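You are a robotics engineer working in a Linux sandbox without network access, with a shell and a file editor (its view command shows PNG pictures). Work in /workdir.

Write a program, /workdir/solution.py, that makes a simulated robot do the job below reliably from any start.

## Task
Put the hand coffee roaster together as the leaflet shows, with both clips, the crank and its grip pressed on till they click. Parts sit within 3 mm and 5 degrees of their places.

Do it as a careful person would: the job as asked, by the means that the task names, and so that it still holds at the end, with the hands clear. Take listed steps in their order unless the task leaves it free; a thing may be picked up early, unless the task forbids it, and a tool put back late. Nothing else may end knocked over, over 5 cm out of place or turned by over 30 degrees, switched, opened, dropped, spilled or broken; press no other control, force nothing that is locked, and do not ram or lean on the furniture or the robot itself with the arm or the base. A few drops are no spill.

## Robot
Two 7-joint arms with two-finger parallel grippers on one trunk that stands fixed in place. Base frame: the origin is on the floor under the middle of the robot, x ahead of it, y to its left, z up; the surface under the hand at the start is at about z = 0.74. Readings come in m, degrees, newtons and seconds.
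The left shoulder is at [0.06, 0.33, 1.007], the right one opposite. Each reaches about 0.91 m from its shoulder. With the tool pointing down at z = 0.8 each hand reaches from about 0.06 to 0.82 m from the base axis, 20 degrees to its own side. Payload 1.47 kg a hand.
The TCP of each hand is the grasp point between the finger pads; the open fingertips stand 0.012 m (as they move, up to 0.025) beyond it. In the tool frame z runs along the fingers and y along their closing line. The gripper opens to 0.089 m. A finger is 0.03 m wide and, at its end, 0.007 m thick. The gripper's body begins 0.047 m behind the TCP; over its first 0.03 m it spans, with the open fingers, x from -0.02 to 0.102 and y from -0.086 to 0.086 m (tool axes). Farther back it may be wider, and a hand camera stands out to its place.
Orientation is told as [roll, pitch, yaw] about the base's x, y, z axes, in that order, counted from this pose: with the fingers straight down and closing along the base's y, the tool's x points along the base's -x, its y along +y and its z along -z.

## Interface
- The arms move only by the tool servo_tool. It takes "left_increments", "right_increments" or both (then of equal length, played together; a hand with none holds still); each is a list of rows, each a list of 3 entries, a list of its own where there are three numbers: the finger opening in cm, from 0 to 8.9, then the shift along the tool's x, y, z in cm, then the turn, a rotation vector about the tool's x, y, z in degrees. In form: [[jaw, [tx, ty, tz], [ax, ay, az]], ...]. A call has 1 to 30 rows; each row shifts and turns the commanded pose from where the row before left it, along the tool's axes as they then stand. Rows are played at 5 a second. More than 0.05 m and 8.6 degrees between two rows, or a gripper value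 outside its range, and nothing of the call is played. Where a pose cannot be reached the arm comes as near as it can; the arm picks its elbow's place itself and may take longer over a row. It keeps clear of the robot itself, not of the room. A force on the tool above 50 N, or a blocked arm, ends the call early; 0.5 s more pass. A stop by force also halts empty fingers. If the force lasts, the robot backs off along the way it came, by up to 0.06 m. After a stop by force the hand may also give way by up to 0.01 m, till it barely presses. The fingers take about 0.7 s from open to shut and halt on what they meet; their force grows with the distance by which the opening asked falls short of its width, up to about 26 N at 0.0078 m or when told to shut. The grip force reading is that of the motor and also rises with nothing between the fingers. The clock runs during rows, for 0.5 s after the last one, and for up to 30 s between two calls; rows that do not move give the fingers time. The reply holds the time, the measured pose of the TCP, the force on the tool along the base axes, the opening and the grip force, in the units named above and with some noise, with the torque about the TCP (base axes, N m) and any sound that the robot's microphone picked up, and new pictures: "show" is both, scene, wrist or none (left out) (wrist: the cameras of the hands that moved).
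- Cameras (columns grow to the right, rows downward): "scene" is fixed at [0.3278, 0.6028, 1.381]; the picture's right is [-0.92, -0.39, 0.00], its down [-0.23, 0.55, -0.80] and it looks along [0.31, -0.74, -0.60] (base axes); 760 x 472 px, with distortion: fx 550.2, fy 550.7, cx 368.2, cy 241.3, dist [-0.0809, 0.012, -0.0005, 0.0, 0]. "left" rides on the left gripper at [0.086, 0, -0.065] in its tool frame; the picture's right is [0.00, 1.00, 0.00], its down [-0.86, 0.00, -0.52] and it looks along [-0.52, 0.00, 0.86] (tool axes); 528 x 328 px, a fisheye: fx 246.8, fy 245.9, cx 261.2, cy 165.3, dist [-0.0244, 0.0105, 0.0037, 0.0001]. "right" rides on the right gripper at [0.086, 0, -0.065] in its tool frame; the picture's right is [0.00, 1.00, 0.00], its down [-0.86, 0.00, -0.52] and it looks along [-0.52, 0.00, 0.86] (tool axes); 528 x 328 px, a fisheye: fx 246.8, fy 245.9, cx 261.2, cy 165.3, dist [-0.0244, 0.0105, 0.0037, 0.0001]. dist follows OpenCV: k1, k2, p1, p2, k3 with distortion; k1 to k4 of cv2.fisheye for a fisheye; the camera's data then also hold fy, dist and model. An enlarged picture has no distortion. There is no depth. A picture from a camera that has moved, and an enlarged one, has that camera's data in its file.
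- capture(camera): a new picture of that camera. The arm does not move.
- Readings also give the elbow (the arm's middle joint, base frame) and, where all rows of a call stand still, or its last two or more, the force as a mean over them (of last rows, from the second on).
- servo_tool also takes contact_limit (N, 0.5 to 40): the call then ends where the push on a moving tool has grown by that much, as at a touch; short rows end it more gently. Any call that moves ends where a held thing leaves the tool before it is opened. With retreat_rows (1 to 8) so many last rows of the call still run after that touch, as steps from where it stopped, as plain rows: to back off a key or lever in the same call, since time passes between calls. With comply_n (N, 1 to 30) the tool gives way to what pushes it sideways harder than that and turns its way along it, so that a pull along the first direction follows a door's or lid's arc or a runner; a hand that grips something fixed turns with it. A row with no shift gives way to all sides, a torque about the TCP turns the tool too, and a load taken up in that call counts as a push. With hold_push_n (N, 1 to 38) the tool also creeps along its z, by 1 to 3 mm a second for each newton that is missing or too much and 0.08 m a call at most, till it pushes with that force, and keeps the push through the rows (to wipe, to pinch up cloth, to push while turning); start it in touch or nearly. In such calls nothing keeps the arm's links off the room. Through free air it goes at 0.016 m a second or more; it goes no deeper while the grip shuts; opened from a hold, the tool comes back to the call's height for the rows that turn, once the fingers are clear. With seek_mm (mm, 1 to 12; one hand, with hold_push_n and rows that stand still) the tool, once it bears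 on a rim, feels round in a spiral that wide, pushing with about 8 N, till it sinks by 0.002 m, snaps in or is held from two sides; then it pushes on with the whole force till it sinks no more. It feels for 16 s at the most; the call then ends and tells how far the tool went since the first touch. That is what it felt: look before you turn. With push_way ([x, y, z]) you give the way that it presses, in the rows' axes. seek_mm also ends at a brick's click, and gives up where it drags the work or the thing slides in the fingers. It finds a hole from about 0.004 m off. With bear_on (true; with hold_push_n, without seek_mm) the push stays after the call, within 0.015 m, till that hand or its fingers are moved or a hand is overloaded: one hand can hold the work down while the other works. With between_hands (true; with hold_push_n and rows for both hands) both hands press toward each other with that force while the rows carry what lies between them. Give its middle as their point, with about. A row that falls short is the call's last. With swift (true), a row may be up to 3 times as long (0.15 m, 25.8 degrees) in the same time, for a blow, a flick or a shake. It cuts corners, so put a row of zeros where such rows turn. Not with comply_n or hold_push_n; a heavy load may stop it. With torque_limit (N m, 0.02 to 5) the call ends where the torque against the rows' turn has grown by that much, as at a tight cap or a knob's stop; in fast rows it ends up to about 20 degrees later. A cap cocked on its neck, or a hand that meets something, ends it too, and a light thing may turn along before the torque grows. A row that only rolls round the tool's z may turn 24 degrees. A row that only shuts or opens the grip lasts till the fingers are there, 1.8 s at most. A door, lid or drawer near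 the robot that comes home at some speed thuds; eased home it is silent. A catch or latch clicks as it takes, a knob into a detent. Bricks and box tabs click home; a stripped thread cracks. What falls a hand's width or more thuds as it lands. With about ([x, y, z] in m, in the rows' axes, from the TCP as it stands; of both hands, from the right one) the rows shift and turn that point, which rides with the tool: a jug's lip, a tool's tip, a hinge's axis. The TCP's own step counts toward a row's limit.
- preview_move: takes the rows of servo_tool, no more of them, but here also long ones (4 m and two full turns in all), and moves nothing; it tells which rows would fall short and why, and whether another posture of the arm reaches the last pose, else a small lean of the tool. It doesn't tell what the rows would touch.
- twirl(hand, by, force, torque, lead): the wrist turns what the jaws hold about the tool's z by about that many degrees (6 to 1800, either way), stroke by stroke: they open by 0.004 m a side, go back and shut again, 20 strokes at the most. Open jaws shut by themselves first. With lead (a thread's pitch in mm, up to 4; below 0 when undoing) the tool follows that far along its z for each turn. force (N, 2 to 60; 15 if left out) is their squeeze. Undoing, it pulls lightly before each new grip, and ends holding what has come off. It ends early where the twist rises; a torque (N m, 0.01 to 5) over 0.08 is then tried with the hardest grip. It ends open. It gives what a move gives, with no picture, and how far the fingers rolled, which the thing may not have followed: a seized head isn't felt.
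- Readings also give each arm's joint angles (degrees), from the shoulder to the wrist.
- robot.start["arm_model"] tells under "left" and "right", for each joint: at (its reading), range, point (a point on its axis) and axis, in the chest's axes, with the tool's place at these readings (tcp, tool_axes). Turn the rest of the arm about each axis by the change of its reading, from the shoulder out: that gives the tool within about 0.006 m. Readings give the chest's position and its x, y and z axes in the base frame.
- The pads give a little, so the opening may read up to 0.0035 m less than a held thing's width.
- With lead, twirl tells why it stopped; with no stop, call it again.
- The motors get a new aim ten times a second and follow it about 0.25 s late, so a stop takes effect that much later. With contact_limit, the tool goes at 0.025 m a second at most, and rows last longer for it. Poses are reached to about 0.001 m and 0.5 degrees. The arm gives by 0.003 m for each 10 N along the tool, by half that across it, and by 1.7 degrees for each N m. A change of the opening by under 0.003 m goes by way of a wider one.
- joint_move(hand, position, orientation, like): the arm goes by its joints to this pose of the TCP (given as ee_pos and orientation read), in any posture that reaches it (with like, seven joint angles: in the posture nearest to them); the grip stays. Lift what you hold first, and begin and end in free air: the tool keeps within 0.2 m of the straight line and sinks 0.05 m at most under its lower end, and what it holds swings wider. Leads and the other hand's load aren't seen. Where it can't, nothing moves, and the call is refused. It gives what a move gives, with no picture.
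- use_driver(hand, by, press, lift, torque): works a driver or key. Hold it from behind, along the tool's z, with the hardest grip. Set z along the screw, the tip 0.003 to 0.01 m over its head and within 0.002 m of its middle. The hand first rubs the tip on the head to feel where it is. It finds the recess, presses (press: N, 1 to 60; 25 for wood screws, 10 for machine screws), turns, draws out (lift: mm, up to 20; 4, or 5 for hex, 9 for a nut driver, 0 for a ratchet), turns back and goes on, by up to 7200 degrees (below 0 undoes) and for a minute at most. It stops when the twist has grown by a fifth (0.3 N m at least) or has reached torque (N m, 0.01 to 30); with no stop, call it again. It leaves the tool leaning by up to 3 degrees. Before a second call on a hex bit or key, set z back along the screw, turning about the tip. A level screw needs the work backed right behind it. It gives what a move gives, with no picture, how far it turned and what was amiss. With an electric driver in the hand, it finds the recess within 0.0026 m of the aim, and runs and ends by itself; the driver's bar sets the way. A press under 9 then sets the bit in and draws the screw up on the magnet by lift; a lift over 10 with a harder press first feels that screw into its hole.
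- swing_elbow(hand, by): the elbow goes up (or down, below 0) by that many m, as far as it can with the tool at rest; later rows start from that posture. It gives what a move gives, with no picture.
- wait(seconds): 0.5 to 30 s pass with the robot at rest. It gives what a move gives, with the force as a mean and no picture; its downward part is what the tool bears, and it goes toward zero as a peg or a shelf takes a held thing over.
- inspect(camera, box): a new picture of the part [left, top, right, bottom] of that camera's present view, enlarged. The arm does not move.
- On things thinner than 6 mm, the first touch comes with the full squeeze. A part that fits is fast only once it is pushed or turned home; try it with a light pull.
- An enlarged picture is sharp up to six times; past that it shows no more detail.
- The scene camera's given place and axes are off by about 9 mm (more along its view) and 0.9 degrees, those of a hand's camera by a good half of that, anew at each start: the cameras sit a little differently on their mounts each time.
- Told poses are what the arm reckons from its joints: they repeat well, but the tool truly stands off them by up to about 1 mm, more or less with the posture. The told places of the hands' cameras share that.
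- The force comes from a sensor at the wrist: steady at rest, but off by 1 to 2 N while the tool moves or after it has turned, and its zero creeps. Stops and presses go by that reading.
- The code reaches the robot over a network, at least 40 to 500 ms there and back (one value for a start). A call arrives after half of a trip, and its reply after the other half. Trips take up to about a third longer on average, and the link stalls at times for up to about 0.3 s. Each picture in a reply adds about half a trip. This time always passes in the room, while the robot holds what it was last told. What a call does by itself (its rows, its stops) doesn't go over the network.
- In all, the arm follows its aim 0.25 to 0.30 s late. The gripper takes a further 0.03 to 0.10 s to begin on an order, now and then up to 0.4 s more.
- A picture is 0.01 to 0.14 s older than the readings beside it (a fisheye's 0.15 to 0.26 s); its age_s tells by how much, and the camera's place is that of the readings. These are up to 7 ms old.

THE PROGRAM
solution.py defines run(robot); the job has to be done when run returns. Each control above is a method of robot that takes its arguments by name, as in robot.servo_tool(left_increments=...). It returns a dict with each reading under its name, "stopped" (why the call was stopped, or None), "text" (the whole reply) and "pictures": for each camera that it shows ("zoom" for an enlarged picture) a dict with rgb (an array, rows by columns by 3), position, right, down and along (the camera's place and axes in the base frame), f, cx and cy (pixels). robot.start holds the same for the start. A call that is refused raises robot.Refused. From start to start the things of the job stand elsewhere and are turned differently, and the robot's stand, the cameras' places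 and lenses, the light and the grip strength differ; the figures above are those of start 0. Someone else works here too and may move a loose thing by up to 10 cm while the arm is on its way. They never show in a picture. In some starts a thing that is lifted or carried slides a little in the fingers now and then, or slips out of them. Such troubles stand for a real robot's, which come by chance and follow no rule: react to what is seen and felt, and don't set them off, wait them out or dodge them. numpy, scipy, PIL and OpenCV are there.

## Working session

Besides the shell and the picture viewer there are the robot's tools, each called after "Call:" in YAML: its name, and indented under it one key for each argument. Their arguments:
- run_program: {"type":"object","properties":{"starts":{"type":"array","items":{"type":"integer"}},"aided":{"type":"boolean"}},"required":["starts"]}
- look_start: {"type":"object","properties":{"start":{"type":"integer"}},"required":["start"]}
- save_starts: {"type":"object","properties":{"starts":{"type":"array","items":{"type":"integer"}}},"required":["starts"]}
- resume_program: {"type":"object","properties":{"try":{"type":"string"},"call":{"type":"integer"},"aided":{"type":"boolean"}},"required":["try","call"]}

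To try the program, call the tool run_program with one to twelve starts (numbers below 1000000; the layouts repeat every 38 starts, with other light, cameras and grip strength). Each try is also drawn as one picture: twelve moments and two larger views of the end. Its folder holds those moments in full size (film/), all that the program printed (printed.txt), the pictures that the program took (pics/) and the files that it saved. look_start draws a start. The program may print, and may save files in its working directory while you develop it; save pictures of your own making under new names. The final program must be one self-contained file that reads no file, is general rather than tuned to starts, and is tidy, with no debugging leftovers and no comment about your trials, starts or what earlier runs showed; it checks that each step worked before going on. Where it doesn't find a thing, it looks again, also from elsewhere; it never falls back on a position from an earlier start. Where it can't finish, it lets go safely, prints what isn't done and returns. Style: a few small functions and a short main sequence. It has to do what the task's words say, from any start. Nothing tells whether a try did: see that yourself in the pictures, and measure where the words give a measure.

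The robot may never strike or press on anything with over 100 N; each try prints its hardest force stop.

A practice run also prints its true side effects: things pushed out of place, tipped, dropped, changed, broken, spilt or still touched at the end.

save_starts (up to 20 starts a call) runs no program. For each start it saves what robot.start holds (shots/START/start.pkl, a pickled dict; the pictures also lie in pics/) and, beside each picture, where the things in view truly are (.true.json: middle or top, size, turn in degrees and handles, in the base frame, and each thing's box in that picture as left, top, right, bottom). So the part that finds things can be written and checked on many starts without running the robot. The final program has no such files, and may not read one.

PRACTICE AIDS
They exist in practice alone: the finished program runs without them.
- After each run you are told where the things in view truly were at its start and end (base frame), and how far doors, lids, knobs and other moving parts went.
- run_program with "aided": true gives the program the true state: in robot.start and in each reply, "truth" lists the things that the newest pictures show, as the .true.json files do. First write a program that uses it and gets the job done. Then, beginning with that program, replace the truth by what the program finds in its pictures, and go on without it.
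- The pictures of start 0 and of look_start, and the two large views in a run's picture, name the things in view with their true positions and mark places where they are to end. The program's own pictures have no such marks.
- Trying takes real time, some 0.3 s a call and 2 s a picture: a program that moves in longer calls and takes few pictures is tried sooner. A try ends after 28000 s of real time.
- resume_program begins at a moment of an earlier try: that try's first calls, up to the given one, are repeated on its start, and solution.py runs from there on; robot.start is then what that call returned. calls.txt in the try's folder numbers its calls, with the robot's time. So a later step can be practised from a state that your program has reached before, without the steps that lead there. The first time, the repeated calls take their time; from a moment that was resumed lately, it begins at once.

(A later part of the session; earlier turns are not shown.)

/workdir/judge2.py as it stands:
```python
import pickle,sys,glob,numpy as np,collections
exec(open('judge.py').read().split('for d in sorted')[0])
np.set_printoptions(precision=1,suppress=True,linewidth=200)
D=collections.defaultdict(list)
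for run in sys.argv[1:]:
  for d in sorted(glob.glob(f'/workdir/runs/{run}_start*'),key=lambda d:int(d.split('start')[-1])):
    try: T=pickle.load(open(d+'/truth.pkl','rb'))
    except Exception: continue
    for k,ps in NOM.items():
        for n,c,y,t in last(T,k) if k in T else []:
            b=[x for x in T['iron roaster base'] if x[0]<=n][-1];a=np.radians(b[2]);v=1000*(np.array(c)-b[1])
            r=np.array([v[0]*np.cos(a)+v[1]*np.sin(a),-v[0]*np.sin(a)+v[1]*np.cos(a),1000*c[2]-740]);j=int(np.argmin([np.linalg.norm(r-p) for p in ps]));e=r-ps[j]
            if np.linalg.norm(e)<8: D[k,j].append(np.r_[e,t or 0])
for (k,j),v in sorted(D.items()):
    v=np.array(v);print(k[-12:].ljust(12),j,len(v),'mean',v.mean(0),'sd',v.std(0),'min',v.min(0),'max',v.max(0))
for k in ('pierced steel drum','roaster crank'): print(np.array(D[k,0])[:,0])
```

```bash
cd /workdir && cat src/z_dev.py && cat judge.py && cat lg.sh && cat mk.py
```

```text
# ================================================================ DEV ONLY
import pickle, time, sys, os, traceback, io
np.set_printoptions(precision=1, suppress=True, linewidth=200)
_LOG = open('log.txt', 'w')
_S = {'n': 0, 'v': 0, 't': 0.0, 'truth': {}, 'bench': None}


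def _log(*a):
    print(f"[{_S['n']} t={_S['t']:.0f} cpu={time.process_time():.0f}]", *a, file=_LOG, flush=True)


def _dropping(robot, kw):
    """Practice only: opens the fingers in mid-air after so many rows, to try the recovery."""
    key, left = _S['drop']
    rows = kw.get(key)
    if not rows or rows[0][0] > 0 or 'contact_limit' in kw:
        _S['drop'] = None if rows else _S['drop']
        return robot.servo_tool(**kw)
    if left >= len(rows):
        _S['drop'] = key, left - len(rows)
        return robot.servo_tool(**kw)
    _S['drop'] = None
    hand = _S['bench'].hands[key[0] == 'r']
    rows = [[min(hand.width / 10 + 0.8, 8.9) if k >= left else 0, *row[1:]] for k, row in enumerate(rows[:left + 2])]
    robot.servo_tool(**{key: rows})
    reply = dict(robot.servo_tool(**{key: [[0, [0, 0, 0], [0, 0, 0]]] * 2}))
    reply['stopped'] = 'dropped for practice'
    _log('  DROPPED FOR PRACTICE')
    return reply


class _Proxy:
    def __init__(self, robot):
        self._r, self.start, self.Refused = robot, robot.start, robot.Refused
        self._truth(robot.start)

    def _truth(self, reply):
        _S['now'] = reply.get('truth') or _S.get('now')
        for t in reply.get('truth') or []:
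            _S['truth'].setdefault(t['name'], []).append((_S['n'], t['centre'], t.get('yaw'), t.get('tilt')))

    def __getattr__(self, name):
        def call(**kw):
            try:
                reply = _dropping(self._r, kw) if name == 'servo_tool' and _S.get('drop') else getattr(self._r, name)(**kw)
            except Exception as e:
                _S['n'] += 1
                _log(name, 'EXC', repr(e))
                raise
            _S['n'] += 1
            _S['t'] = reply.get('time_s', _S['t'])
            self._truth(reply)
            side = 'left' if 'left_increments' in kw or kw.get('hand') == 'left' or kw.get('camera') == 'left' else 'right'
            opts = {k: v for k, v in kw.items() if 'increments' not in k and k not in ('like', 'position', 'orientation')}
            if name != 'inspect':
                rows = kw.get(f'{side}_increments') or []
                g = lambda k: np.array(reply.get(f'{side}_{k}'))
                extra = [l for l in reply['text'].split('\n') if l and not l.startswith(('left_', 'right_', 'time_s', 'chest', 'truth'))]
                extra = [l.replace('the commanded pose', '#').split('#')[0] for l in extra if 'joints allow' not in l]
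                _S.setdefault('calls', []).append((_S['n'], name, side, rows, opts, reply['stopped'], g('ee_pos'), g('orientation')))
                _log(name[:5], side[0], len(rows), opts or '', 'p', 1000 * g('ee_pos'), g('orientation'), 'F', g('ft_force'),
                     'gap %.1f' % (1000 * g('finger_gap')), g('finger_force'), 'q', g('joint angles').round(), 'STOP' if reply['stopped'] else '', ' | '.join(extra)[:400])
            return reply
        return call


def _overlay(view, things, others, motion):
    im = (255 * (view.picture['rgb'][..., ::-1] / 255.) ** 0.7).astype(np.uint8).copy()
    for ts, colour in ((things, (255, 120, 0)), ([t.moved(motion) for t in things], (0, 0, 255))):
        p, _ = view.edges(ts, [o for o in others if o not in things])
        for u in view.pixels(p)[::2]:
            cv2.circle(im, tuple(int(round(a * 16)) for a in u), 9, colour, -1, cv2.LINE_AA, 4)
    return im


_register = register


def register(views, things, others, spread, freedom, pivot=None):
    motion, support = _register(views, things, others, spread, freedom, pivot)
    who = sys._getframe(1).f_code.co_name
    if who in ('seen_grasp', 'check_seated', 'centre_drum', 'calibrate_on_base') or who == 'tie' and len(views) > 1:
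        _S['v'] += 1
        piv = shift(*things[0].middle)
        if views:
            _log('  REG', _S['v'], who, things[0].shape.name, len(things), 'moved', offset(inv(piv) @ motion @ piv), 'at', apply(motion, things[0].middle), 'sup %.2f' % support)
            cv2.imwrite(f"reg{_S['v']:03d}.jpg", np.hstack([cv2.resize(_overlay(v, things, others, motion), (528, 528)) for v in views[:2]]))
    return motion, support


_look = Hand.look
_VIEWS = open('views.pkl', 'wb')


def _look2(self, point, radius):
    view = _look(self, point, radius)
    pic = dict(view.picture)
    pic['rgb'] = cv2.imencode('.png', pic['rgb'])[1]
    b = _S['bench']
    pickle.dump(dict(n=_S['n'], who=sys._getframe(1).f_code.co_name, side=self.side, pic=pic, gap=self.gap, correction=self.correction, grasp=self.grasp,
                     held=b.things.index(self.held) if self.held in b.things else None, truth=_S['now'], tag=_S.get('tag'),
                     things=[(t.shape.name, t.pose.copy(), b.things.index(t.holder) if t.holder else None) for t in b.things]), _VIEWS)
    _VIEWS.flush()
    return view


Hand.look = _look2
_bench_init = Bench.__init__


def _bench_init2(self, robot):
    _bench_init(self, robot)
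    _S['bench'] = self


Bench.__init__ = _bench_init2
_PARTS = {p.name: p for p in (*KIT, STAND, SHIELD, DRUM)}


def _snapshot(tag):
    _S['dropped'] = False
    b = _S['bench']
    state = dict(things=[(t.shape.name, t.pose, b.things.index(t.holder) if t.holder else None) for t in b.things], astray=[t.astray for t in b.things], ground=b.ground.astype(np.float16), table=b.table,
                 corr=[h.correction for h in b.hands], opening=[h.opening for h in b.hands], n=_S['n'], tag=tag)
    pickle.dump(state, open(f"state{_S['n']:04d}.pkl", 'wb'))
    _log('=====', tag)


def _restore(robot, path):
    state, b = pickle.load(open(path, 'rb')), Bench(robot)
    b.things = [Thing(_PARTS[n], p) for n, p, _ in state['things']]
    for t, (_, _, h) in zip(b.things, state['things']):
        t.holder = None if h is None else b.things[h]
    for t, a in zip(b.things, state['astray']):
        t.astray = a
    b.base, b.ground, b.table = b.one(BASE), state['ground'].astype(np.float32), state['table']
    for h, c, o in zip(b.hands, state['corr'], state['opening']):
        h.correction, h.opening = c, o
    _S['n'] = state['n']
    return b, state['tag']


def _traced(f, before=None, after=None):
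    def g(*a, **k):
        if before:
            before(*a, **k)
        out = f(*a, **k)
        if after:
            after(out, *a, **k)
        return out
    return g


_NAMES = {'base': BASE, 'pan': PAN, 'cup': CUP, 'wick': WICK, 'flame': RING, 'lid': LID, 'stand': STAND, 'shield': SHIELD, 'bearing': BEARING,
          'steel drum': DRUM, 'crank grip': GRIP, 'keeper clip': CLIP, 'roaster crank': CRANK}


def _true(part):
    out = []
    for t in _S['now'] or []:
        if 'mill' not in t['name'] and any(k in t['name'] and p is part for k, p in _NAMES.items()):
            c = 1000 * np.array(t['centre'])
            thing = Thing(part, shift(*c) @ turn(z=t['yaw'] + 90 * (part is DRUM)) @ shift(*-part.middle))
            thing.tilt = abs(t['tilt'] - 90 * (part is DRUM))
            out.append(thing)
    return out


def _tell_truth(bench, thing):
    c = _true(thing.shape)
    if c:
        t = min(c, key=lambda t: norm(t.middle - thing.middle))
        _log('  TRUE', thing.shape.name, 'minus believed', t.middle - thing.middle, 'tilt', t.tilt, 'yaw', round(heading(t.pose)), round(heading(thing.pose)))


def _trouble(self, text):
    Exception.__init__(self, text)
    _log('  TROUBLE', '<'.join(f.name for f in traceback.extract_stack()[-2:-7:-1] if f.name != 'g'), ':', text)
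    print(_S['n'], text)


Trouble.__init__ = _trouble
_appraise = appraise


def appraise(views, thing, others, reach=3, tilt=0):
    score, pose = _appraise(views, thing, others, reach, tilt)
    who = [f.name for f in traceback.extract_stack()[-2:-6:-1] if f.name[0] != '<' and f.name != 'g'][0]
    if who != 'recognise' and (who != 'find' or len(views) < 4 or score > 0.27):
        _S['v'] += 1
        _log('  APP', _S['v'], who, thing.shape.name, len(views), 'views %.2f at' % score, apply(pose, thing.shape.middle), 'up %.2f' % pose[2, 2], 'moved', apply(pose, thing.shape.middle) - thing.middle)
        if 0 < len(views) < 4:
            cv2.imwrite(f"reg{_S['v']:03d}.jpg", np.hstack([cv2.resize(_overlay(v, [thing], others, pose @ inv(thing.pose)), (528, 528)) for v in views[:2]]))
    return score, pose


check_seated = _traced(check_seated, None, lambda o, b, h, s, t: _log('  astray', t.astray))
insert = _traced(insert, None, lambda o, b, h, s: _log('  inserted; short %.1f' % o, 'clicked', h.clicked))
align = _traced(align, None, lambda o, b, h, s: _log('  GOAL', o[:3, 3], offset(o @ DOWN)[3:], 'slide', offset(h.grasp @ inv(h.taken))))
locate = _traced(locate, lambda b, t, *a: _log('  LOCATE', t.shape.name, t.middle, 'true', [(c.middle, c.tilt) for c in _true(t.shape)]), lambda o, b, t, *a: _tell_truth(b, t))


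def _recognised(out, views, shape, others, poses, guesses):
    _S['v'] += 1
    thing = Thing(shape, out[1])
    _log('  RECOGNISED', _S['v'], shape.name, '%.2f' % out[0], thing.middle, 'tilt %.0f' % angle(out[1][:3, 2], np.array([0, 0, 1])), len(guesses), 'guesses')
    cv2.imwrite(f"reg{_S['v']:03d}.jpg", np.hstack([cv2.resize(_overlay(v, [thing], others, np.eye(4)), (528, 528)) for v in views[:2]]))


recognise = _traced(recognise, None, _recognised)
set_down = _traced(set_down, lambda b, h, spot: _log('  SETDOWN', h.held.shape.name, spot[:3, 3], 'tilt %.0f' % angle(spot[:3, 2], np.array([0, 0, 1]))))
hand_over = _traced(hand_over, lambda b, t, g, k: _log('  HANDOVER', t.shape.name, g.hand.side, g.width, k.width), lambda o, b, t, *a: _tell_truth(b, t))
shove = _traced(shove, lambda b, t, h, p, st: _log('  SHOVE', t.shape.name, h.side, p[:3, 3], p[:3, 2], st[:3, 3]))
fit_part = _traced(fit_part, None, lambda o, b, s, t, a: _tell_truth(b, t))
do_step = _traced(do_step, lambda b, s, *a: _snapshot(([i for i, x in enumerate(LEAFLET) if x is s][0], s.part.name)))
take_stock = _traced(take_stock, None, lambda o, b: [(_log('  stock', t.shape.name, t.middle, round(heading(t.pose))), _tell_truth(b, t)) for t in b.things])
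set_up_base = _traced(set_up_base, None, lambda o, b, a: _log('  corr', [offset(h.correction).round(2).tolist() for h in b.hands], 'base', b.base.pose[:3, 3], heading(b.base.pose)))
pick_up = _traced(pick_up, lambda b, t, c: _log('  plan', t.shape.name, c.hand.side, 'w', c.width, 'grasp', offset(inv(c.grasp) @ DOWN), 'posture', np.array(c.hand.posture(c.pick))))
_RNG = np.random.default_rng()
_close_on = close_on


def close_on(hand, pose, width, *a):
    _close_on(hand, pose, width, *a)
    if sys._getframe(1).f_code.co_name == 'pick_up' and width not in (56, 82.2) and not _S.get('dropped') and _RNG.random() < _S.get('chance', 0):
        _S['dropped'] = True
        _S['drop'] = f'{hand.side}_increments', int(_RNG.integers(1, 24))


_run = run


def run(robot):
    robot = _Proxy(robot)
    try:
        if _RESUME:
            bench, (k, _) = _restore(robot, _RESUME)
            for step in LEAFLET[k:_UNTIL]:
                do_step(bench, step)
        else:
            _run(robot)
    except Exception:
        print(traceback.format_exc()[-900:])
    finally:
        pickle.dump(_S['truth'], open('truth.pkl', 'wb'))
        pickle.dump(_S.get('calls'), open('calls.pkl', 'wb'))
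        _log('END')
import pickle,sys,glob,numpy as np
# judge.py run-prefix : final true offsets of each part from its place (aided runs)
NOM={'chaff pan':[(0,0,21)],'brass burner cup':[(0,0,28)],'felt wick pad':[(0,0,25.5)],'black flame ring':[(0,0,43)],'snuffer lid':[(0,0,54.5)],
'red drum stand':[(62,0,66),(-62,0,66)],'copper wind shield':[(0,35.4,36),(0,-35.4,36)],'brass bearing block':[(62,0,106),(-62,0,106)],'pierced steel drum':[(8.7,0,107)],
'black keeper clip':[(62,0,122.5),(-62,0,122.5)],'roaster crank':[(91.2,0,89)]}
def last(T,k): n=T[k][-1][0];return [x for x in T[k] if x[0]==n]
for d in sorted(glob.glob(f'/workdir/runs/{sys.argv[1]}_start*'),key=lambda d:int(d.split('start')[-1])):
    try: T=pickle.load(open(d+'/truth.pkl','rb'))
    except Exception: continue
    row=[]
    for k,ps in NOM.items():
        for n,c,y,t in last(T,k) if k in T else []:
            b=[x for x in T['iron roaster base'] if x[0]<=n][-1];a=np.radians(b[2]);v=1000*(np.array(c)-b[1])
            r=np.array([v[0]*np.cos(a)+v[1]*np.sin(a),-v[0]*np.sin(a)+v[1]*np.cos(a),1000*c[2]-740]);e=min((r-p for p in ps),key=np.linalg.norm)
            row.append(f"{k.split()[-1][:5]} {np.linalg.norm(e):.1f}"+('!' if np.linalg.norm(e)>2.5 else ''))
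    print(d.split('start')[-1].rjust(2),' '.join(row))
#!/bin/bash
# lg.sh run from to : compact log
awk -v a=$2 -v b=$3 '{n=substr($1,2)+0} n>=a && n<=b' /workdir/runs/$1/log.txt | sed -e 's/ cpu=[0-9]*//' -e "s/'push_way.*]}/}/" -e 's/the force on the tool changed by as much as was asked/touch/' -e 's/  */ /g' -e 's/\[ /[/g' -e "s/'contact_limit'/cl/" | (if [ -z "$Q" ]; then sed "s@ q \[[^]]*\]@@"; else cat; fi) | cut -c1-${W:-190}
import sys,cv2,numpy as np
# mk.py n run:k run:k ... -> v/a.png of reg overlays
n=int(sys.argv[1]);ims=[]
for a in sys.argv[2:]:
    r,ks=a.split(':')
    for k in ks.split(','):
        im=cv2.imread(f'/workdir/runs/{r}/reg{int(k):03d}.jpg');cv2.putText(im,f'{r[-2:]}:{k}',(5,20),0,.6,(0,255,255),2);ims.append(im)
ims+=[np.zeros_like(ims[0])]*(-len(ims)%n)
cv2.imwrite('/workdir/v/a.png',np.vstack([np.hstack(ims[k:k+n]) for k in range(0,len(ims),n)]))
```

```bash
cd /workdir && cat src/d_find.py src/d_hunt.py src/f_plan.py | head -c 29000
```

```text
# ---------------------------------------------------------------- finding parts

CORNER, CELL, CELLS, WAYS = np.array([230.0, -470.0]), 1.5, (492, 630), 8
XS, YS = np.meshgrid(*[start + CELL * np.arange(count) for start, count in zip(CORNER, CELLS)])


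def cells_at(points):
    return np.clip(((points[..., :2] - CORNER) / CELL + 0.5).astype(int), 0, np.subtract(CELLS, 1))


def value_under(points, chart):
    cells = cells_at(points)
    return chart[cells[..., 1], cells[..., 0]]


def distances(things):
    """A chart of how far it is to the nearest of these things."""
    taken = np.zeros(CELLS[::-1], np.uint8)
    for thing in things:
        cv2.fillConvexPoly(taken, cv2.convexHull(cells_at(thing.corners).astype(np.int32)), 1)
    return CELL * np.minimum(distance_to(taken), 1e3)


def charted(view, image, border=cv2.BORDER_CONSTANT):
    """An image of this view as it falls on the table."""
    table = view.camera[:3, :3].T @ np.c_[np.eye(3)[:, :2] * CELL, np.r_[CORNER, TABLE] - view.eye]
    lens = np.array([[view.f, 0, view.centre[0]], [0, view.f, view.centre[1]], [0, 0, 1]])
    return cv2.warpPerspective(image, lens @ table, CELLS, flags=cv2.INTER_LINEAR | cv2.WARP_INVERSE_MAP, borderMode=border)


def edge_charts(view, colour, others, blur):
    """For each of several directions: the edges beside this colour, as bytes about 128; zero for what is out of sight."""
    tone, shown = charted(view, view.tone, cv2.BORDER_REPLICATE), charted(view, 1 - view.mask([*others, *view.limbs]))
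    shown[[0, -1]] = shown[:, [0, -1]] = 0
    warmth = cv2.blur(tone[..., 0] - tone[..., 2], (2, 2))
    warmer = warmth - cv2.medianBlur(np.clip(100 * warmth + 100, 0, 255).astype(np.uint8), 51) / 100 + 1
    gate = shown * (0.3 + 0.7 * cv2.dilate(cv2.inRange(warmer, *colour), np.ones((3, 3))) / np.float32(255))
    products = slope_products(tone, 0.7)
    charts = [cv2.GaussianBlur(saturate(across(products, np.cos(a), np.sin(a)) / 1.5) * gate, (0, 0), blur / CELL)
              for a in np.pi * np.arange(WAYS, dtype=np.float32) / WAYS]
    return np.array([(127 * (chart - 0.7 * cv2.blur(chart, (int(6 * blur),) * 2)) + 128.5) * shown for chart in charts], np.uint8)


def votes(shape, poses, xs, ys, eye, charts):
    """For each pose at each place on this grid, and each quarter of its outline: the edges there, and the share in sight."""
    middles = apply(poses, shape.middle[None])
    ways = np.einsum('aji,aj->ai', poses[:, :3, :3], unit(eye - middles[:, 0] - (xs.mean(), ys.mean(), 0)))
    points, tangents = np.stack([shape.sketch(*way) for way in np.round(5 * ways).tolist()], axis=1)
    points, tangents = apply(poses, points), tangents @ poses[:, :3, :3].swapaxes(1, 2)
    order = np.arctan2(*(points - middles).T[:2]).T.argsort(1)[..., None]
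    points, tangents = [np.take_along_axis(values, order, 1) for values in (points, tangents)]
    normals = np.cross(tangents, points + (xs.mean(), ys.mean(), 0) - eye)
    way = np.round(np.arctan2(normals[..., 1], normals[..., 0]) / np.pi * WAYS).astype(int) % WAYS
    gain = (eye[2] - TABLE) / (eye[2] - points[..., 2:])
    i, j = [np.clip(((points[..., k, None] + grid - eye[k]) * gain + eye[k] - CORNER[k]) / CELL + 0.5, 0, CELLS[k] - 1).astype(int)
            for k, grid in enumerate((xs, ys))]
    rows = (way[..., None] * CELLS[1] + j) * CELLS[0]
    taken = charts.take(i[..., None] + rows[..., None, :]).reshape(len(poses), 4, 16, len(xs), len(ys))
    total, shown = taken.sum(2, np.int16), (taken > 0).sum(2, np.int16)
    return np.array([(total - 128 * shown) / 127, shown], np.float32) / 16


def sightings(views, shape, poses, others, allowed):
    """Shifts these poses of the shape all over the allowed cells, and gives those that the views show best."""
    step, found = max(2, shape.radius / 18), []
    charts = [edge_charts(view, shape.colour, others, step / 2) for view in views]
    for x, y in product(np.arange(XS.min(), XS.max(), 18 * step), np.arange(YS.min(), YS.max(), 18 * step)):
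        xs, ys = x + step * np.arange(18), y + step * np.arange(18)
        places = np.dstack(np.meshgrid(xs, ys, indexing='ij'))
        seeing = [(view.eye, chart) for view, chart in zip(views, charts) if value_under(places, chart[0]).any()]
        if seeing and value_under(places, allowed).any():
            edges, shown = sum(votes(shape, poses, xs, ys, *seen) for seen in seeing)
            scores = (np.maximum(edges, 0) / (shown + 0.3)).prod(1) * value_under(places, allowed)
            k, i, j = np.unravel_index(scores.argmax(), scores.shape)
            found.append((scores.max(), shift(xs[i], ys[j]) @ poses[k]))
    found = np.array([pose for _, pose in sorted(found, key=lambda entry: -entry[0])]).reshape(-1, 4, 4)
    middles = apply(found, shape.middle[None])[:, 0]
    return list(found[~np.tril(cdist(middles, middles) < 3 * step, -1).any(1)])


def appraise(views, thing, others, reach=3, tilt=0):
    """How well the views bear out the thing within reach of its pose, and the pose that fits them best."""
    twist = 0 if thing.shape.round and abs(thing.pose[2, 2]) > 0.99 else 150 / thing.shape.radius
    spread, freedom = (reach, reach, 0, 0, 0, twist), (2, 2, 0.3 + tilt / 3, tilt, tilt, twist / 2)
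    thing = thing.moved(register(views, [thing], others, spread, freedom)[0])
    fits = [register([view], [thing], others, (2, 2, 0, 0, 0, 0), (1.5, 1.5, 0, 0, 0, twist / 4)) for view in views]
    scores, weights = np.transpose([(0, 1), *[likeness(view, thing.moved(motion), others)
                                              for view, (motion, support) in zip(views, fits) if support]])
    return scores @ weights / (weights.sum() + 0.15 * weights.max()), thing.pose


@lru_cache
def attitudes(part):
    """The turns that lay the part on each face that it can rest on, the most upright first."""
    planes, centre, faces = hull_planes(ConvexHull(part.corners)), part.points.mean(0), []
    for *normal, level in planes[planes[:, 2].argsort()]:
        foot = centre - np.multiply(normal, normal @ centre + level)
        if (planes @ (*foot, 1)).max() < 0.01 and all(angle(part.symmetries[:, :3, :3] @ normal, face).min() > 10 for face in faces):
            faces.append(np.array(normal))
    return [frame(axes=Rotation.align_vectors((0, 0, -1), face)[0].as_matrix()) for face in faces[:6]]


def centred(shape, attitude):
    """The shape's pose when it lies on the table in this attitude, with its middle over the origin."""
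    return shift(*-apply(attitude, shape.middle)[:2], TABLE - apply(attitude, shape.corners)[:, 2].min()) @ attitude


def turned(shape, attitude):
    """That pose at all headings."""
    turns = len(shape.symmetries) if abs(attitude[2, 2]) > 0.99 else 1
    step = np.degrees(1.3 * max(2, shape.radius / 18) / shape.radius)
    return np.array([turn(z=yaw) @ centred(shape, attitude) for yaw in np.arange(0, 360 / turns if turns < ROUND else 1, step)])


def level(pose):
    """The pose set down flat on the table."""
    return shift(*pose[:2, 3], TABLE) @ turn(z=heading(pose))


def warmths(views, things):
    """A chart of the least warmth of colour that any view shows past these things."""
    charts = [np.where(charted(view, 1 - cv2.dilate(view.mask([*things, *view.limbs]), np.ones((9, 9)))),
                       cv2.blur(charted(view, view.warmth, cv2.BORDER_REPLICATE), (3, 3)), np.nan) for view in views]
    return np.fmin.reduce(charts)


def leaflet_slopes(warmth):
    """A chart of the heights of the two leaflets, which lean side by side at the back and are warmer than the table."""
    level = np.nanpercentile(warmth, 30)
    slopes = np.tanh(100 * np.nan_to_num(np.gradient(cv2.GaussianBlur(np.clip(warmth, level, level + 0.4), (0, 0), 1.5))))
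    rim = np.array([(0, y, 0, 0, 1) for y in range(0, 420, 5)] + [(x, y, 0, 1 - y / 210, 0) for x in range(0, 60, 3) for y in (0, 420)])
    places, found = np.array(list(product(range(740, 921, 3), range(-450, -80, 4), (0,)))), []
    for yaw in range(-6, 7):
        points = places[:, None] + apply(turn(z=yaw), rim[:, :3])
        scores = value_under(points, slopes[0]) @ rim[:, 3] + value_under(points, slopes[1]) @ rim[:, 4]
        found.append((scores.max(), shift(*places[scores.argmax()]) @ turn(z=yaw)))
    best = max(found, key=first)[1]
    x, y, _ = np.moveaxis(apply(inv(best), np.dstack([XS, YS, 0 * XS])), -1, 0)
    x = np.where(y > 585, XS - best[0, 3] + 10, np.where(abs(y - 210) < 215, x + 2, x - 120))
    return np.maximum(1.8 * x, 0)


def opened(mask, size):
    return cv2.morphologyEx(mask.astype(np.uint8), cv2.MORPH_OPEN, np.ones((size, size)))


def surroundings(views, things):
    """Charts of the heights of what is not of the kit (leaflets, warm-coloured clutter) and of the open table top."""
    warmth = warmths(views, [])
    patches = cv2.connectedComponentsWithStats(opened(warmth < np.nanpercentile(warmth, 30) + 0.2, 9))[2][1:]
    near, right = CORNER + CELL * patches[patches[:, 4].argmax(), :2] + 15
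    slopes, table = leaflet_slopes(warmth), (XS > near) & (YS > right)
    clutter = opened((warmths(views, things) > 0.2) & (distances(things) > 14) & table, 4)
    return (TABLE + np.maximum(np.where(clutter, 50, 1.5), slopes)).astype(np.float32), table & (slopes == 0)


def has_label(views, base):
    """How much brighter than the rest of that side the place of the FRONT label is."""
    xs, zs = np.meshgrid(np.arange(-45, 45.1, 0.5), np.arange(3, 7.1, 0.5))
    points, marks = apply(base, np.dstack([xs, np.full(xs.shape, -46.5), zs])), [0.0]
    for view in views:
        if angle(unit(view.eye - points[0, 90]), -base[:3, 1]) < 78:
            light = sample(view.tone, view.pixels(points))[..., 1].mean(0)
            marks.append(light[abs(xs[0]) < 12].mean() - np.median(light[abs(xs[0]) > 18]))
    return max(marks)


def has_shaft(views, drum):
    """How well the views show the long end of the drum's shaft where this pose of the drum puts it."""
    end, body = Thing(Shape(*DRUM.solids[3:]), drum), Thing(Shape(*DRUM.solids[:3]), drum)
    return np.mean([register([view], [end], [body], (2, 2, 0, 0, 0, 0), (1, 1, 1, 0, 0, 0))[1] for view in views])


# ---------------------------------------------------------------- finding a part that has fallen

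def edge_places(view, points, tangents):
    """The direction, row and column at which the view shows each of these points of edges."""
    (x, y, z), (u, v, w) = np.moveaxis(points, -1, 0), np.moveaxis(tangents, -1, 0)
    way = (np.arctan2(x * w - u * z, v * z - y * w) * (WAYS / np.pi) + WAYS + 0.5).astype(int) % WAYS
    return way, *[np.clip(view.f * side / np.maximum(z, 1) + centre + 0.5, 0, size - 1).astype(int)
                  for side, centre, size in zip((y, x), view.centre[::-1].tolist(), view.size)]


def new_edges(view, colour, others):
    """For each of several directions: an image of the edges beside this colour that the known things do not account for."""
    (points, tangents), warmth, shown = view.edges(others), cv2.blur(view.warmth, (3, 3)), 1 - view.mask(view.limbs)
    suits = cv2.inRange(warmth - np.percentile(warmth[shown > 0], 30), colour[0], colour[1] + 0.1)
    shown = cv2.erode(shown, np.ones((7, 7))) * (0.4 + 0.6 * cv2.dilate(suits, np.ones((7, 7))) / np.float32(255))
    known = np.zeros((WAYS, *view.size), bool)
    known[edge_places(view, apply(inv(view.camera), points), tangents @ view.camera[:3, :3])] = True
    known = maximum_filter(known, (3, *[2 * round(view.f / 187) + 1] * 2), mode='wrap')
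    return [saturate(across(view.slopes(1.0), np.cos(a), np.sin(a)) / 1.5) * shown * np.float32(1 - 0.8 * old)
            for a, old in zip(np.pi * np.arange(WAYS, dtype=np.float32) / WAYS, known)]


def softened(images, blur):
    return np.array([cv2.GaussianBlur(image, (0, 0), blur) - 0.7 * cv2.blur(image, (int(6 * blur + 8),) * 2) for image in images])


def fitness(shape, poses, view, images):
    """How well the outline of the shape in each pose lies on the edges of these images."""
    poses = (inv(view.camera) @ poses).astype(np.float32)
    ways = np.einsum('aji,aj->ai', poses[:, :3, :3], unit(-apply(poses, shape.middle[None])[:, 0]))
    codes, which = np.unique((np.round(5 * ways).astype(int) + 5) @ (121, 11, 1), return_inverse=True)
    sketches = np.array([shape.sketch(c // 121 - 5, c // 11 % 11 - 5, c % 11 - 5)[:, ::2] for c in codes.tolist()], np.float32)
    points, tangents = (sketches[which] @ poses[:, None, :3, :3].swapaxes(2, 3)).swapaxes(0, 1)
    return images[edge_places(view, points + poses[:, None, :3, 3], tangents)].mean(1)


def rested(shape, poses, floors):
    """The poses raised or lowered till the shape lies on what is under it; the floors bound that from both sides."""
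    points = apply(poses, shape.props)
    poses[:, 2, 3] += np.clip(0, *[(value_under(points, floor) - points[..., 2]).max(1) for floor in floors])
    return poses


def best_of_each(keys, scores, quota):
    """The indices of the best few among those that share a key, the best first."""
    order = np.lexsort((-scores, keys))
    order = order[np.arange(len(order)) - np.searchsorted(keys[order], keys[order]) < quota]
    return order[np.argsort(-scores[order])]


def hunt(views, shape, others, heights, allowed, centre, spread):
    """Poses of any attitude in which the views may show the shape; guesses about the centre are bred and sifted."""
    rng, middle, size = np.random.default_rng(), shift(*shape.middle), shape.radius
    edges, floors = [new_edges(view, shape.colour, others) for view in views], (-widened(-heights, 4) - 1.5, widened(heights, 3) - 1.5)
    lying = np.concatenate([turned(shape, attitude) for attitude in attitudes(shape)])[:, :3, :3]

    def guesses(places):
        poses = nudges(np.c_[places, np.zeros_like(places)])
        tilts = rng.normal(size=places.shape) * rng.choice((0, 0, 12, 25, 100, 100), (len(places), 1))
        poses[:, :3, :3] = Rotation.from_rotvec(tilts, degrees=True).as_matrix() @ rng.choice(lying, len(places))
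        return poses @ inv(middle)

    poses = guesses(rng.normal(centre, (spread, spread, 40), (60000, 3)))
    for grain, count, fresh in ((0.12, 1500, 20000), (0.08, 1000, 20000), (0.055, 500, 10000), (0.035, 250, 0), (0.02, 120, 0)):
        images = [softened(some, size * grain * view.f / 280) for some, view in zip(edges, views)]
        for _ in range(3):
            poses = np.concatenate([rested(shape, some, floors) for some in batches(poses, 2000)])
            scores = np.concatenate([sum(fitness(shape, some, *seen) for seen in zip(views, images)) for some in batches(poses, 2000)])
            middles = apply(poses, shape.middle[None])[:, 0]
            scores *= value_under(middles, allowed) / (1 + (norm((middles - centre)[:, :2], axis=1) / (3.5 * spread)) ** 2)
            cells = (middles[:, :2] // (size / 2)) @ (1e3, 1)
            turns = np.round(2.5 * poses[:, :3, 2 * shape.round:3].reshape(len(poses), -1))
            keep = best_of_each(cells + turns @ np.sqrt(np.arange(turns.shape[1]) + 1.5) % 1, scores, 1)
            keep = keep[best_of_each(cells[keep], scores[keep], 7 * count / spread)][:count]
            best, parents = poses[keep], np.repeat(poses[keep], 15000 // len(keep), 0)
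            steps = rng.normal(size=(len(parents), 6)) * rng.uniform(0.2, 1.5, (len(parents), 1)) * grain * np.repeat((size, 80), 3)
            poses = np.concatenate([best, parents @ middle @ nudges(steps) @ inv(middle),
                                    guesses(rng.choice(middles[keep], fresh) + rng.normal(size=(fresh, 3)) * size / 5)])
    return best.astype(float)


def distinct(shape, poses, apart):
    """The poses without those that are nearly the same as an earlier one."""
    points, kept = apply(poses[:, None] @ shape.symmetries, shape.props), []
    for k, some in enumerate(points):
        if all(norm(some - points[j, 0], axis=-1).max(1).min() > apart for j in kept):
            kept.append(k)
    return poses[kept]


def recognise(views, shape, others, poses, guesses):
    """The score and pose of the one among these poses that the views bear out best; likely guesses count for more."""
    def merit(entry):
        return (entry[0] - 0.15) * np.sqrt(sum(len(view.edges([Thing(shape, entry[1])], others)[0]) for view in views))

    found = [appraise(views, Thing(shape, pose), others, 2, 5) for pose in distinct(shape, poses, 0.3 * shape.radius)[:10]]
    found += [(1.15 * score, pose) for score, pose in (appraise(views, Thing(shape, guess), others, 5) for guess in guesses)]
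    score, pose = max(found, key=merit)
    pose = max((pose @ flip for flip in shape.flips), key=lambda pose: pose[2, 2])
    return score, shift(z=max(TABLE - apply(pose, shape.corners)[:, 2].min(), 0)) @ pose


# ---------------------------------------------------------------- choosing a grasp

# By how much the fingers are wider than a part when they come and when they go, and how far they may spring open.
SLACK, EASE, SPRING = 8, 4, 18
UP = shift(z=55)


@dataclass
class Plan:
    """Which hand takes a part, the hand's pose there, the part's pose in the hand, its width there, and where it goes."""
    hand: Hand
    pick: np.ndarray
    grasp: np.ndarray
    width: float
    target: np.ndarray = None


@lru_cache
def grasps(part):
    """The poses in which a hand can hold the part, the widths between its fingers, and what each grasp costs."""
    found = []
    for rank, (centre, width) in enumerate(part.pinches):
        sheet = np.array(list(product(range(-40, 41), (width / 2 - 0.4,), range(-40, 41))))
        patch, hand = apply(centre, sheet[part.distance(apply(centre, sheet)) < 0]), gripper(width + 1, width + 1)[::2]
        for tilt, flip, depth, side in product(range(-180, 180, 10), (0, 180) if len(part.symmetries) == 1 else (0,),
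                                               (-18, -12, -6, 0, 3, 5, 7, 9, 12, 16, 22), (0, -8, 8)):
            pose = centre @ turn(y=180 + tilt) @ turn(z=flip) @ shift(side, 0, depth - fingertip(width))
            x, _, z = (apply(inv(pose), patch) - (0, 0, fingertip(width))).T
            pressed = -z[(abs(x) < 13) & (z < -2.5) & (z > -38)]
            near = apply(pose, hand)
            near = near[((near > part.low - 1) & (near < part.high + 1)).all(1)]
            if len(pressed) > 12 and pressed.mean() > 3.5 and (part.distance(near) > 0).all():
                found.append((pose, width, 20 / np.sqrt(len(pressed)) + 14 / (pressed.mean() - 2.5)
                              + abs(depth) / 20 + abs(side) / 8 + abs(tilt) / 15 + np.sqrt(rank)))
    return [np.array(column) for column in zip(*found)]


def obstacles(bench, thing):
    """Charts of the heights of all else, widened by several margins; beside a fallen thing the fingers may feel for the table."""
    heights = bench.heights(bench.family(thing))
    if not thing.upright:
        heights[heights < TABLE + 2] = min(TABLE - 1, thing.corners[:, 2].max() - 10)
    return [(margin, widened(heights, margin)) for margin in (1.5, 4.5, 9, 18)]


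def crowding(poses, hand, maps):
    """What the nearness of other things costs these points of a hand at each pose; infinite where they would touch one."""
    points, bulky = apply(poses.astype(np.float32), hand), np.clip(-hand[:, 2] / 40, 0, 1)
    cells = cells_at(points) @ (1, CELLS[0])
    touches = [(heights.ravel()[cells] + 0.8 + margin * bulky > points[..., 2]).any(1) for margin, heights in maps]
    return np.where(touches[0], np.inf, np.sum(touches[1:], axis=0))


def access(hand, part, pose, maps, slacks, hover, among=True):
    """The hand's poses on the part at this pose, by symmetry and grasp, and what it costs to get to each from the hover."""
    poses, widths, _ = grasps(part)
    ends, openings = (pose @ part.symmetries)[:, None] @ poses, np.minimum(widths + slacks, WIDE)
    costs, able = np.full(ends.shape[:2], np.inf), (ends[..., 2, 2] < -0.1) & among
    costs[able] = np.maximum(hand.strain(ends[able]), hand.strain(hover @ ends[able]))
    for width, opening in set(zip(widths, openings)):
        for some in batches(np.argwhere(np.isfinite(costs) & (widths == width)), 300):
            costs[tuple(some.T)] += crowding(ends[tuple(some.T)], gripper(width, opening), maps)
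    return ends, costs


def picking(hand, thing, maps, doubt):
    """For each grasp: the hand's handiest pose on the thing as it lies, and the cost; doubt varies it."""
    ends, costs = access(hand, thing.shape, thing.pose, maps, SLACK, UP)
    leverage = abs(np.cross(thing.middle - apply(ends, [(0, 0, 20)])[..., 0, :], ends[..., :3, 1])[..., 2])
    costs += leverage / 20 + abs(hand.posture(ends)[2] - hand.posture(hand.pose)[2]) / 300 + doubt * np.random.random(costs.shape)
    return ends[costs.argmin(0), range(ends.shape[1])], costs.min(0) + grasps(thing.shape)[2]


def placing(hand, part, target, maps, hover, picks=None, among=True):
    """For each grasp: the part's pose in the hand that takes it to the target most handily after these picks, and the cost."""
    ends, costs = access(hand, part, target, maps, np.maximum(EASE, SPRING - grasps(part)[1]), hover, among)
    if picks is not None:
        able = np.nonzero(np.isfinite(costs))
        costs[able] += abs(hand.posture(ends[able])[2] - hand.posture(picks[able[1]])[2]) / 300
    return inv(ends[costs.argmin(0), range(ends.shape[1])]) @ target, costs.min(0)


def plan(hands, thing, maps, targets, hover=UP, doubt=0):
    """The cheapest way for one of these hands to take the thing to one of the targets, or None."""
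    widths, options = grasps(thing.shape)[1], [(np.inf, None)]
    for hand in hands:
        picks, pick_costs = picking(hand, thing, maps, doubt)
        for target in targets if np.isfinite(pick_costs).any() else ():
            held, costs = placing(hand, thing.shape, target, maps, hover, picks, np.isfinite(pick_costs))
            k = (pick_costs + costs).argmin()
            options.append((pick_costs[k] + costs[k], Plan(hand, picks[k], held[k], widths[k], target)))
    return min(options, key=first)[1]


@lru_cache
def outer_hand(width):
    return KDTree(gripper(width, min(width + SPRING, WIDE)))


def keep_apart(holds, widths):
    """Whether two hands with these poses on a part stay clear of each other, also as either one comes or goes."""
    tree, others = outer_hand(widths[0]), outer_hand(widths[1]).data
    for a, b in ((0, 0), (15, 0), (0, 15), (35, 0), (0, 35)):
        points = apply(inv(holds[0] @ shift(z=-a)) @ holds[1] @ shift(z=-b), others)
        depths = np.maximum(-np.minimum(points[:, 2], others[:, 2]), 0)
        if (tree.query(points, distance_upper_bound=40)[0] < 5 + depths / 12).any():
            return False
    return True


def meeting(hands, holds):
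    """The part's handiest pose for two hands that hold it like this, each from its own side; and the cost."""
    poses, costs = shift(450, 0, 1000) @ nudges(np.c_[np.zeros((3000, 3)), Rotation.random(3000).as_rotvec(degrees=True)]), 0
    for hand, hold in zip(hands, holds):
        _, sideways, upward = (poses @ hold)[:, :3, 2].T
        strain = np.maximum(hand.strain(poses @ hold), hand.strain(poses @ hold @ shift(z=-60)))
        costs = costs + np.where((sideways * hand.sign < -0.45) & (upward < 0.15), strain, np.inf)
    return poses[costs.argmin()], costs.min()


def plan_swap(bench, hands, thing, maps, target, hover, doubt):
    """How one hand can pick the thing up and pass it to one of these, which takes it to the target: two plans, or None."""
    (poses, widths, costs), options = grasps(thing.shape), []
    for giver, taker in ((bench.other(hand), hand) for hand in hands):
        picks, pick_costs = picking(giver, thing, maps, doubt)
        held, place_costs = placing(taker, thing.shape, target, maps, hover)
        weights = [np.exp(-some / 4) for some in (pick_costs, place_costs + costs)]
        if all(some.any() for some in weights):
            for a, b in zip(*[np.random.choice(len(some), 2500, p=some / some.sum()) for some in weights]):
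                grasp = inv(thing.shape.symmetries[np.random.randint(len(thing.shape.symmetries))] @ poses[a])
                options.append((pick_costs[a] + place_costs[b] + costs[b], Plan(giver, picks[a], grasp, widths[a]),
                                Plan(taker, None, held[b], widths[b])))
    for _, giving, taking in sorted(options, key=first):
        holds = inv(giving.grasp), inv(taking.grasp)
        if angle(holds[0][:3, 2], holds[1][:3, 2]) > 70 and keep_apart(holds, (giving.width, taking.width)):
            giving.target, cost = meeting((giving.hand, taking.hand), holds)
            if cost < 3:
                return giving, taking


def open_spots(bench, thing, poses):
    """For each of these poses of the thing: how far it would stay from everything else."""
    free = (bench.table & (bench.ground < TABLE + 5)).astype(np.uint8)
    room = np.minimum(CELL * distance_to(1 - free), distances(bench.rest(bench.family(thing))))
    points = lattice(*zip(thing.shape.low, thing.shape.high), 10)
    return value_under(apply(poses, points), room).min(1)


def plan_relay(bench, thing, maps, onward, doubt):
    """A way to set the thing down in the open, as upright as can be and with a way onward; it may have to topple into place."""
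    zones = [np.array([shift(x, side * y) for x, y in product(range(360, 621, 20), range(0, 261, 20))]) for side in (-1, 1)]
    for attitude in attitudes(thing.shape):
        lying, spots = centred(thing.shape, attitude), []
        for zone, yaw in product(zones, range(0, 360, 45)):
            room = open_spots(bench, thing, zone @ turn(z=yaw) @ lying)
            if room.max() > 15:
                spots.append(zone[np.argmax(np.minimum(room, 60) - norm(zone[:, :2, 3] - (470, 0), axis=1) / 8)] @ turn(z=yaw))
        *footprint, height = np.ptp(apply(attitude, thing.shape.corners), axis=0)
        spots = ([spot for spot in spots if onward(spot @ lying)] or spots) if height < 4 * min(footprint) else []
        for lean, gap in ((0, 0), (14, 2), (22, 8)):
            leans = [centred(thing.shape, turn(*way) @ attitude) for way in {(lean, 0), (-lean, 0), (0, lean), (0, -lean)}]
            targets = [shift(z=gap) @ spot @ leaning for spot, leaning in product(spots, leans)]
            if chosen := plan(bench.hands, thing, maps, targets, UP, doubt):
                return chosen


def plan_shove(bench, thing, maps):
    """A hand, its pose beside the thing, and the stroke with which its shut fingers push that towards open table."""
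    rng, count, points = np.random.default_rng(), 2000, apply(thing.pose, thing.shape.points[::4])
    ways, aside = unit(rng.normal(size=(count, 3)) * (1, 1, 0)), rng.normal(size=(count, 1)) * thing.shape.radius / 4
    tips = thing.middle + ways * (((thing.corners - thing.middle) @ ways.T).min(0)[:, None] - 22) + aside * np.cross(ways, (0, 0, 1))
    poses = nudges(np.c_[tips, rng.normal(size=(count, 3)) * (14, 14, 0)]) @ rng.choice(BEARINGS[:36], count)
    poses[:, :3, 3] = tips - fingertip(0) * poses[:, :3, 2]
    hand, others, lifts, costs = apply(poses, gripper(0, 0)[::3]), maps[0][1], [], abs(aside[:, 0]) / 10
    for heights, way in ((widened(bench.heights([]), 4) - 2, 0), *[(others, way) for way in range(0, 71, 14)]):
        lifts.append((value_under(hand + way * ways[:, None], heights) + 1 - hand[..., 2]).max(1))
        costs += 40 * (value_under(points + 0.7 * way * ways[:, None], others) > points[:, 2] + 5).mean(1)
    poses[:, 2, 3] += (lift := np.max(lifts, axis=0))
    costs += np.where(lift < 1, lift / 5, np.inf) - np.minimum(open_spots(bench, thing, nudges(np.c_[48 * ways, 0 * ways]) @ thing.pose), 40) / 4
    costs = np.array([costs + np.maximum(hand.strain(poses), hand.strain(UP @ poses)) for hand in bench.hands])
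    if np.isinf(costs.min()):
        raise Trouble(f'the fingers do not get at the {thing.shape.name}')
    side, k = np.unravel_index(costs.argmin(), costs.shape)
    return bench.hands[side], poses[k], shift(*70 * ways[k])
```

```bash
cd /workdir && python3 judge.py 016; python3 judge2.py 016 | tail -30; for s in 13 9; do echo == $s; grep -n "===== (15\|===== (16" runs/016_start$s/log.txt; done
```

```text
 0 pan 0.0 cup 0.0 pad 1.1 ring 0.0 lid 445.4! stand 165.5! stand 203.3! shiel 100.9! shiel 134.9! block 271.5! block 131.8! drum 318.7! clip 184.0! clip 314.3! crank 192.4!
 2 pan 0.0 cup 1.0 pad 2.3 ring 1.4 lid 1.5 stand 0.3 stand 0.8 shiel 0.3 shiel 1.3 block 1.4 block 0.8 drum 1.2 clip 0.9 clip 0.6 crank 0.7
 5 pan 1.0 cup 0.0 pad 1.1 ring 0.0 lid 0.5 stand 0.2 stand 0.2 shiel 0.9 shiel 0.2 block 1.2 block 0.2 drum 1.6 clip 0.6 clip 1.1 crank 1.8
 6 pan 0.0 cup 1.0 pad 1.1 ring 1.4 lid 2.3 stand 0.9 stand 0.1 shiel 1.5 shiel 1.4 block 0.1 block 1.4 drum 1.3 clip 1.0 clip 1.1 crank 0.4
 9 pan 0.0 cup 0.0 pad 0.5 ring 1.0 lid 1.1 stand 1.2 stand 0.2 shiel 0.2 shiel 0.2 block 0.2 block 1.2 drum 1.6 clip 0.6 clip 1.3 crank 1.8
10 pan 1.0 cup 2.0 pad 1.5 ring 1.4 lid 1.1 stand 2.0 stand 0.8 shiel 0.8 shiel 1.3 block 0.8 block 2.4 drum 1.7 clip 0.8 clip 2.8! crank 1.8
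11 pan 0.0 cup 0.0 pad 1.1 ring 1.0 lid 0.5 stand 1.0 stand 0.9 shiel 0.5 shiel 1.4 block 0.1 block 2.0 drum 1.7 clip 1.0 clip 2.1 crank 1.3
12 pan 1.0 cup 1.0 pad 1.1 ring 1.0 lid 1.5 stand 0.2 stand 0.8 shiel 0.9 shiel 0.9 block 1.0 block 1.8 drum 2.2 clip 0.9 clip 1.1 crank 2.6!
13 pan 1.4 cup 2.2 pad 2.3 ring 2.2 lid 3.2! stand 1.0 stand 0.2 shiel 0.9 shiel 0.9 block 1.2 block 2.0 drum 2.6! clip 2.0 clip 0.6 crank 3.0!
15 pan 1.0 cup 0.0 pad 1.1 ring 0.0 lid 0.5 stand 0.2 stand 0.2 shiel 1.2 shiel 0.9 block 0.2 block 1.0 drum 1.6 clip 1.1 clip 1.1 crank 0.8
16 pan 0.0 cup 0.0 pad 1.1 ring 1.0 lid 1.1 stand 0.7 stand 1.0 shiel 0.5 shiel 0.7 block 1.0 block 1.2 drum 1.9 clip 1.1 clip 0.6 crank 2.0
17 pan 0.0 cup 1.0 pad 1.1 ring 1.4 lid 1.5 stand 0.2 stand 0.2 shiel 1.4 shiel 0.9 block 74.7! block 265.4! drum 385.2! clip 131.3! clip 142.0! crank 218.8!
k flame ring 0 12 mean [-0.1 -0.   0.   0. ] sd [1.  0.6 0.  0. ] min [-2.1 -1.2  0.   0. ] max [1.3 1.  0.  0. ]
 keeper clip 0 10 mean [0.3 0.1 0.5 0. ] sd [0.4 0.5 0.  0. ] min [-0.2 -0.9  0.5  0. ] max [1.  0.9 0.5 0. ]
 keeper clip 1 10 mean [-1.   0.3  0.5  0.4] sd [0.9 0.5 0.  0.5] min [-2.5 -0.1  0.5  0. ] max [0.3 1.3 0.5 1. ]
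earing block 0 10 mean [-0.  0.  0.  0.] sd [0.3 0.8 0.  0. ] min [-0.7 -1.2  0.   0. ] max [0.6 1.7 0.  0. ]
earing block 1 10 mean [-1.2 -0.1  0.   0. ] sd [0.7 0.7 0.  0. ] min [-2.4 -1.4  0.   0. ] max [-0.3  0.9  0.   0. ]
s burner cup 0 12 mean [-0.2  0.1  0.   0. ] sd [0.6 0.8 0.  0. ] min [-2.1 -1.   0.   0. ] max [0.3 2.  0.  0. ]
chaff pan    0 12 mean [-0.2  0.3  0.   0. ] sd [0.4 0.5 0.  0. ] min [-1.2 -0.2  0.   0. ] max [-0.  1.  0.  0.]
 wind shield 0 11 mean [ 0.2  0.1  0.  17.3] sd [ 0.6  0.6  0.  51.5] min [-1.2 -0.9  0.   0. ] max [  1.4   1.3   0.  180. ]
 wind shield 1 11 mean [-0.2  0.2  0.   0.5] sd [0.7 0.7 0.  1.2] min [-1.3 -0.5  0.   0. ] max [1.3 1.4 0.  3. ]
elt wick pad 0 12 mean [ 0.  -0.   0.5  0. ] sd [1.  0.8 0.  0. ] min [-2.1 -1.5  0.5  0. ] max [1.6 1.  0.5 0. ]
d steel drum 0 10 mean [-1.5 -0.1  0.  90. ] sd [0.5 0.9 0.  0. ] min [-2.4 -1.7  0.  90. ] max [-0.7  1.2  0.  90. ]
d drum stand 0 11 mean [-0.   0.1  0.   0. ] sd [0.3 0.5 0.  0. ] min [-0.7 -0.9  0.   0. ] max [0.6 0.9 0.  0. ]
d drum stand 1 11 mean [-0.3  0.4  0.   0.4] sd [0.6 0.5 0.  0.5] min [-1.5 -0.2  0.   0. ] max [0.6 1.4 0.  1. ]
oaster crank 0 10 mean [-1.3 -0.4  0.  90. ] sd [0.7 0.9 0.  0. ] min [-2.6 -1.9  0.  90. ] max [-0.2  1.5  0.  90. ]
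snuffer lid  0 11 mean [-0.1  0.  -0.5  0. ] sd [1.3 0.7 0.  0. ] min [-3.1 -1.2 -0.5  0. ] max [ 2.   1.  -0.5  0. ]
[-1.1 -1.5 -0.7 -1.5 -1.6 -1.7 -1.8 -2.4 -1.6 -0.9]
[-0.7 -1.8 -0.2 -1.8 -1.6 -1.2 -2.1 -2.6 -0.8 -0.6]
== 13
1059:[890 t=2010 cpu=333] ===== (15, 'grip')
== 9
819:[673 t=1541 cpu=220] ===== (15, 'grip')
```

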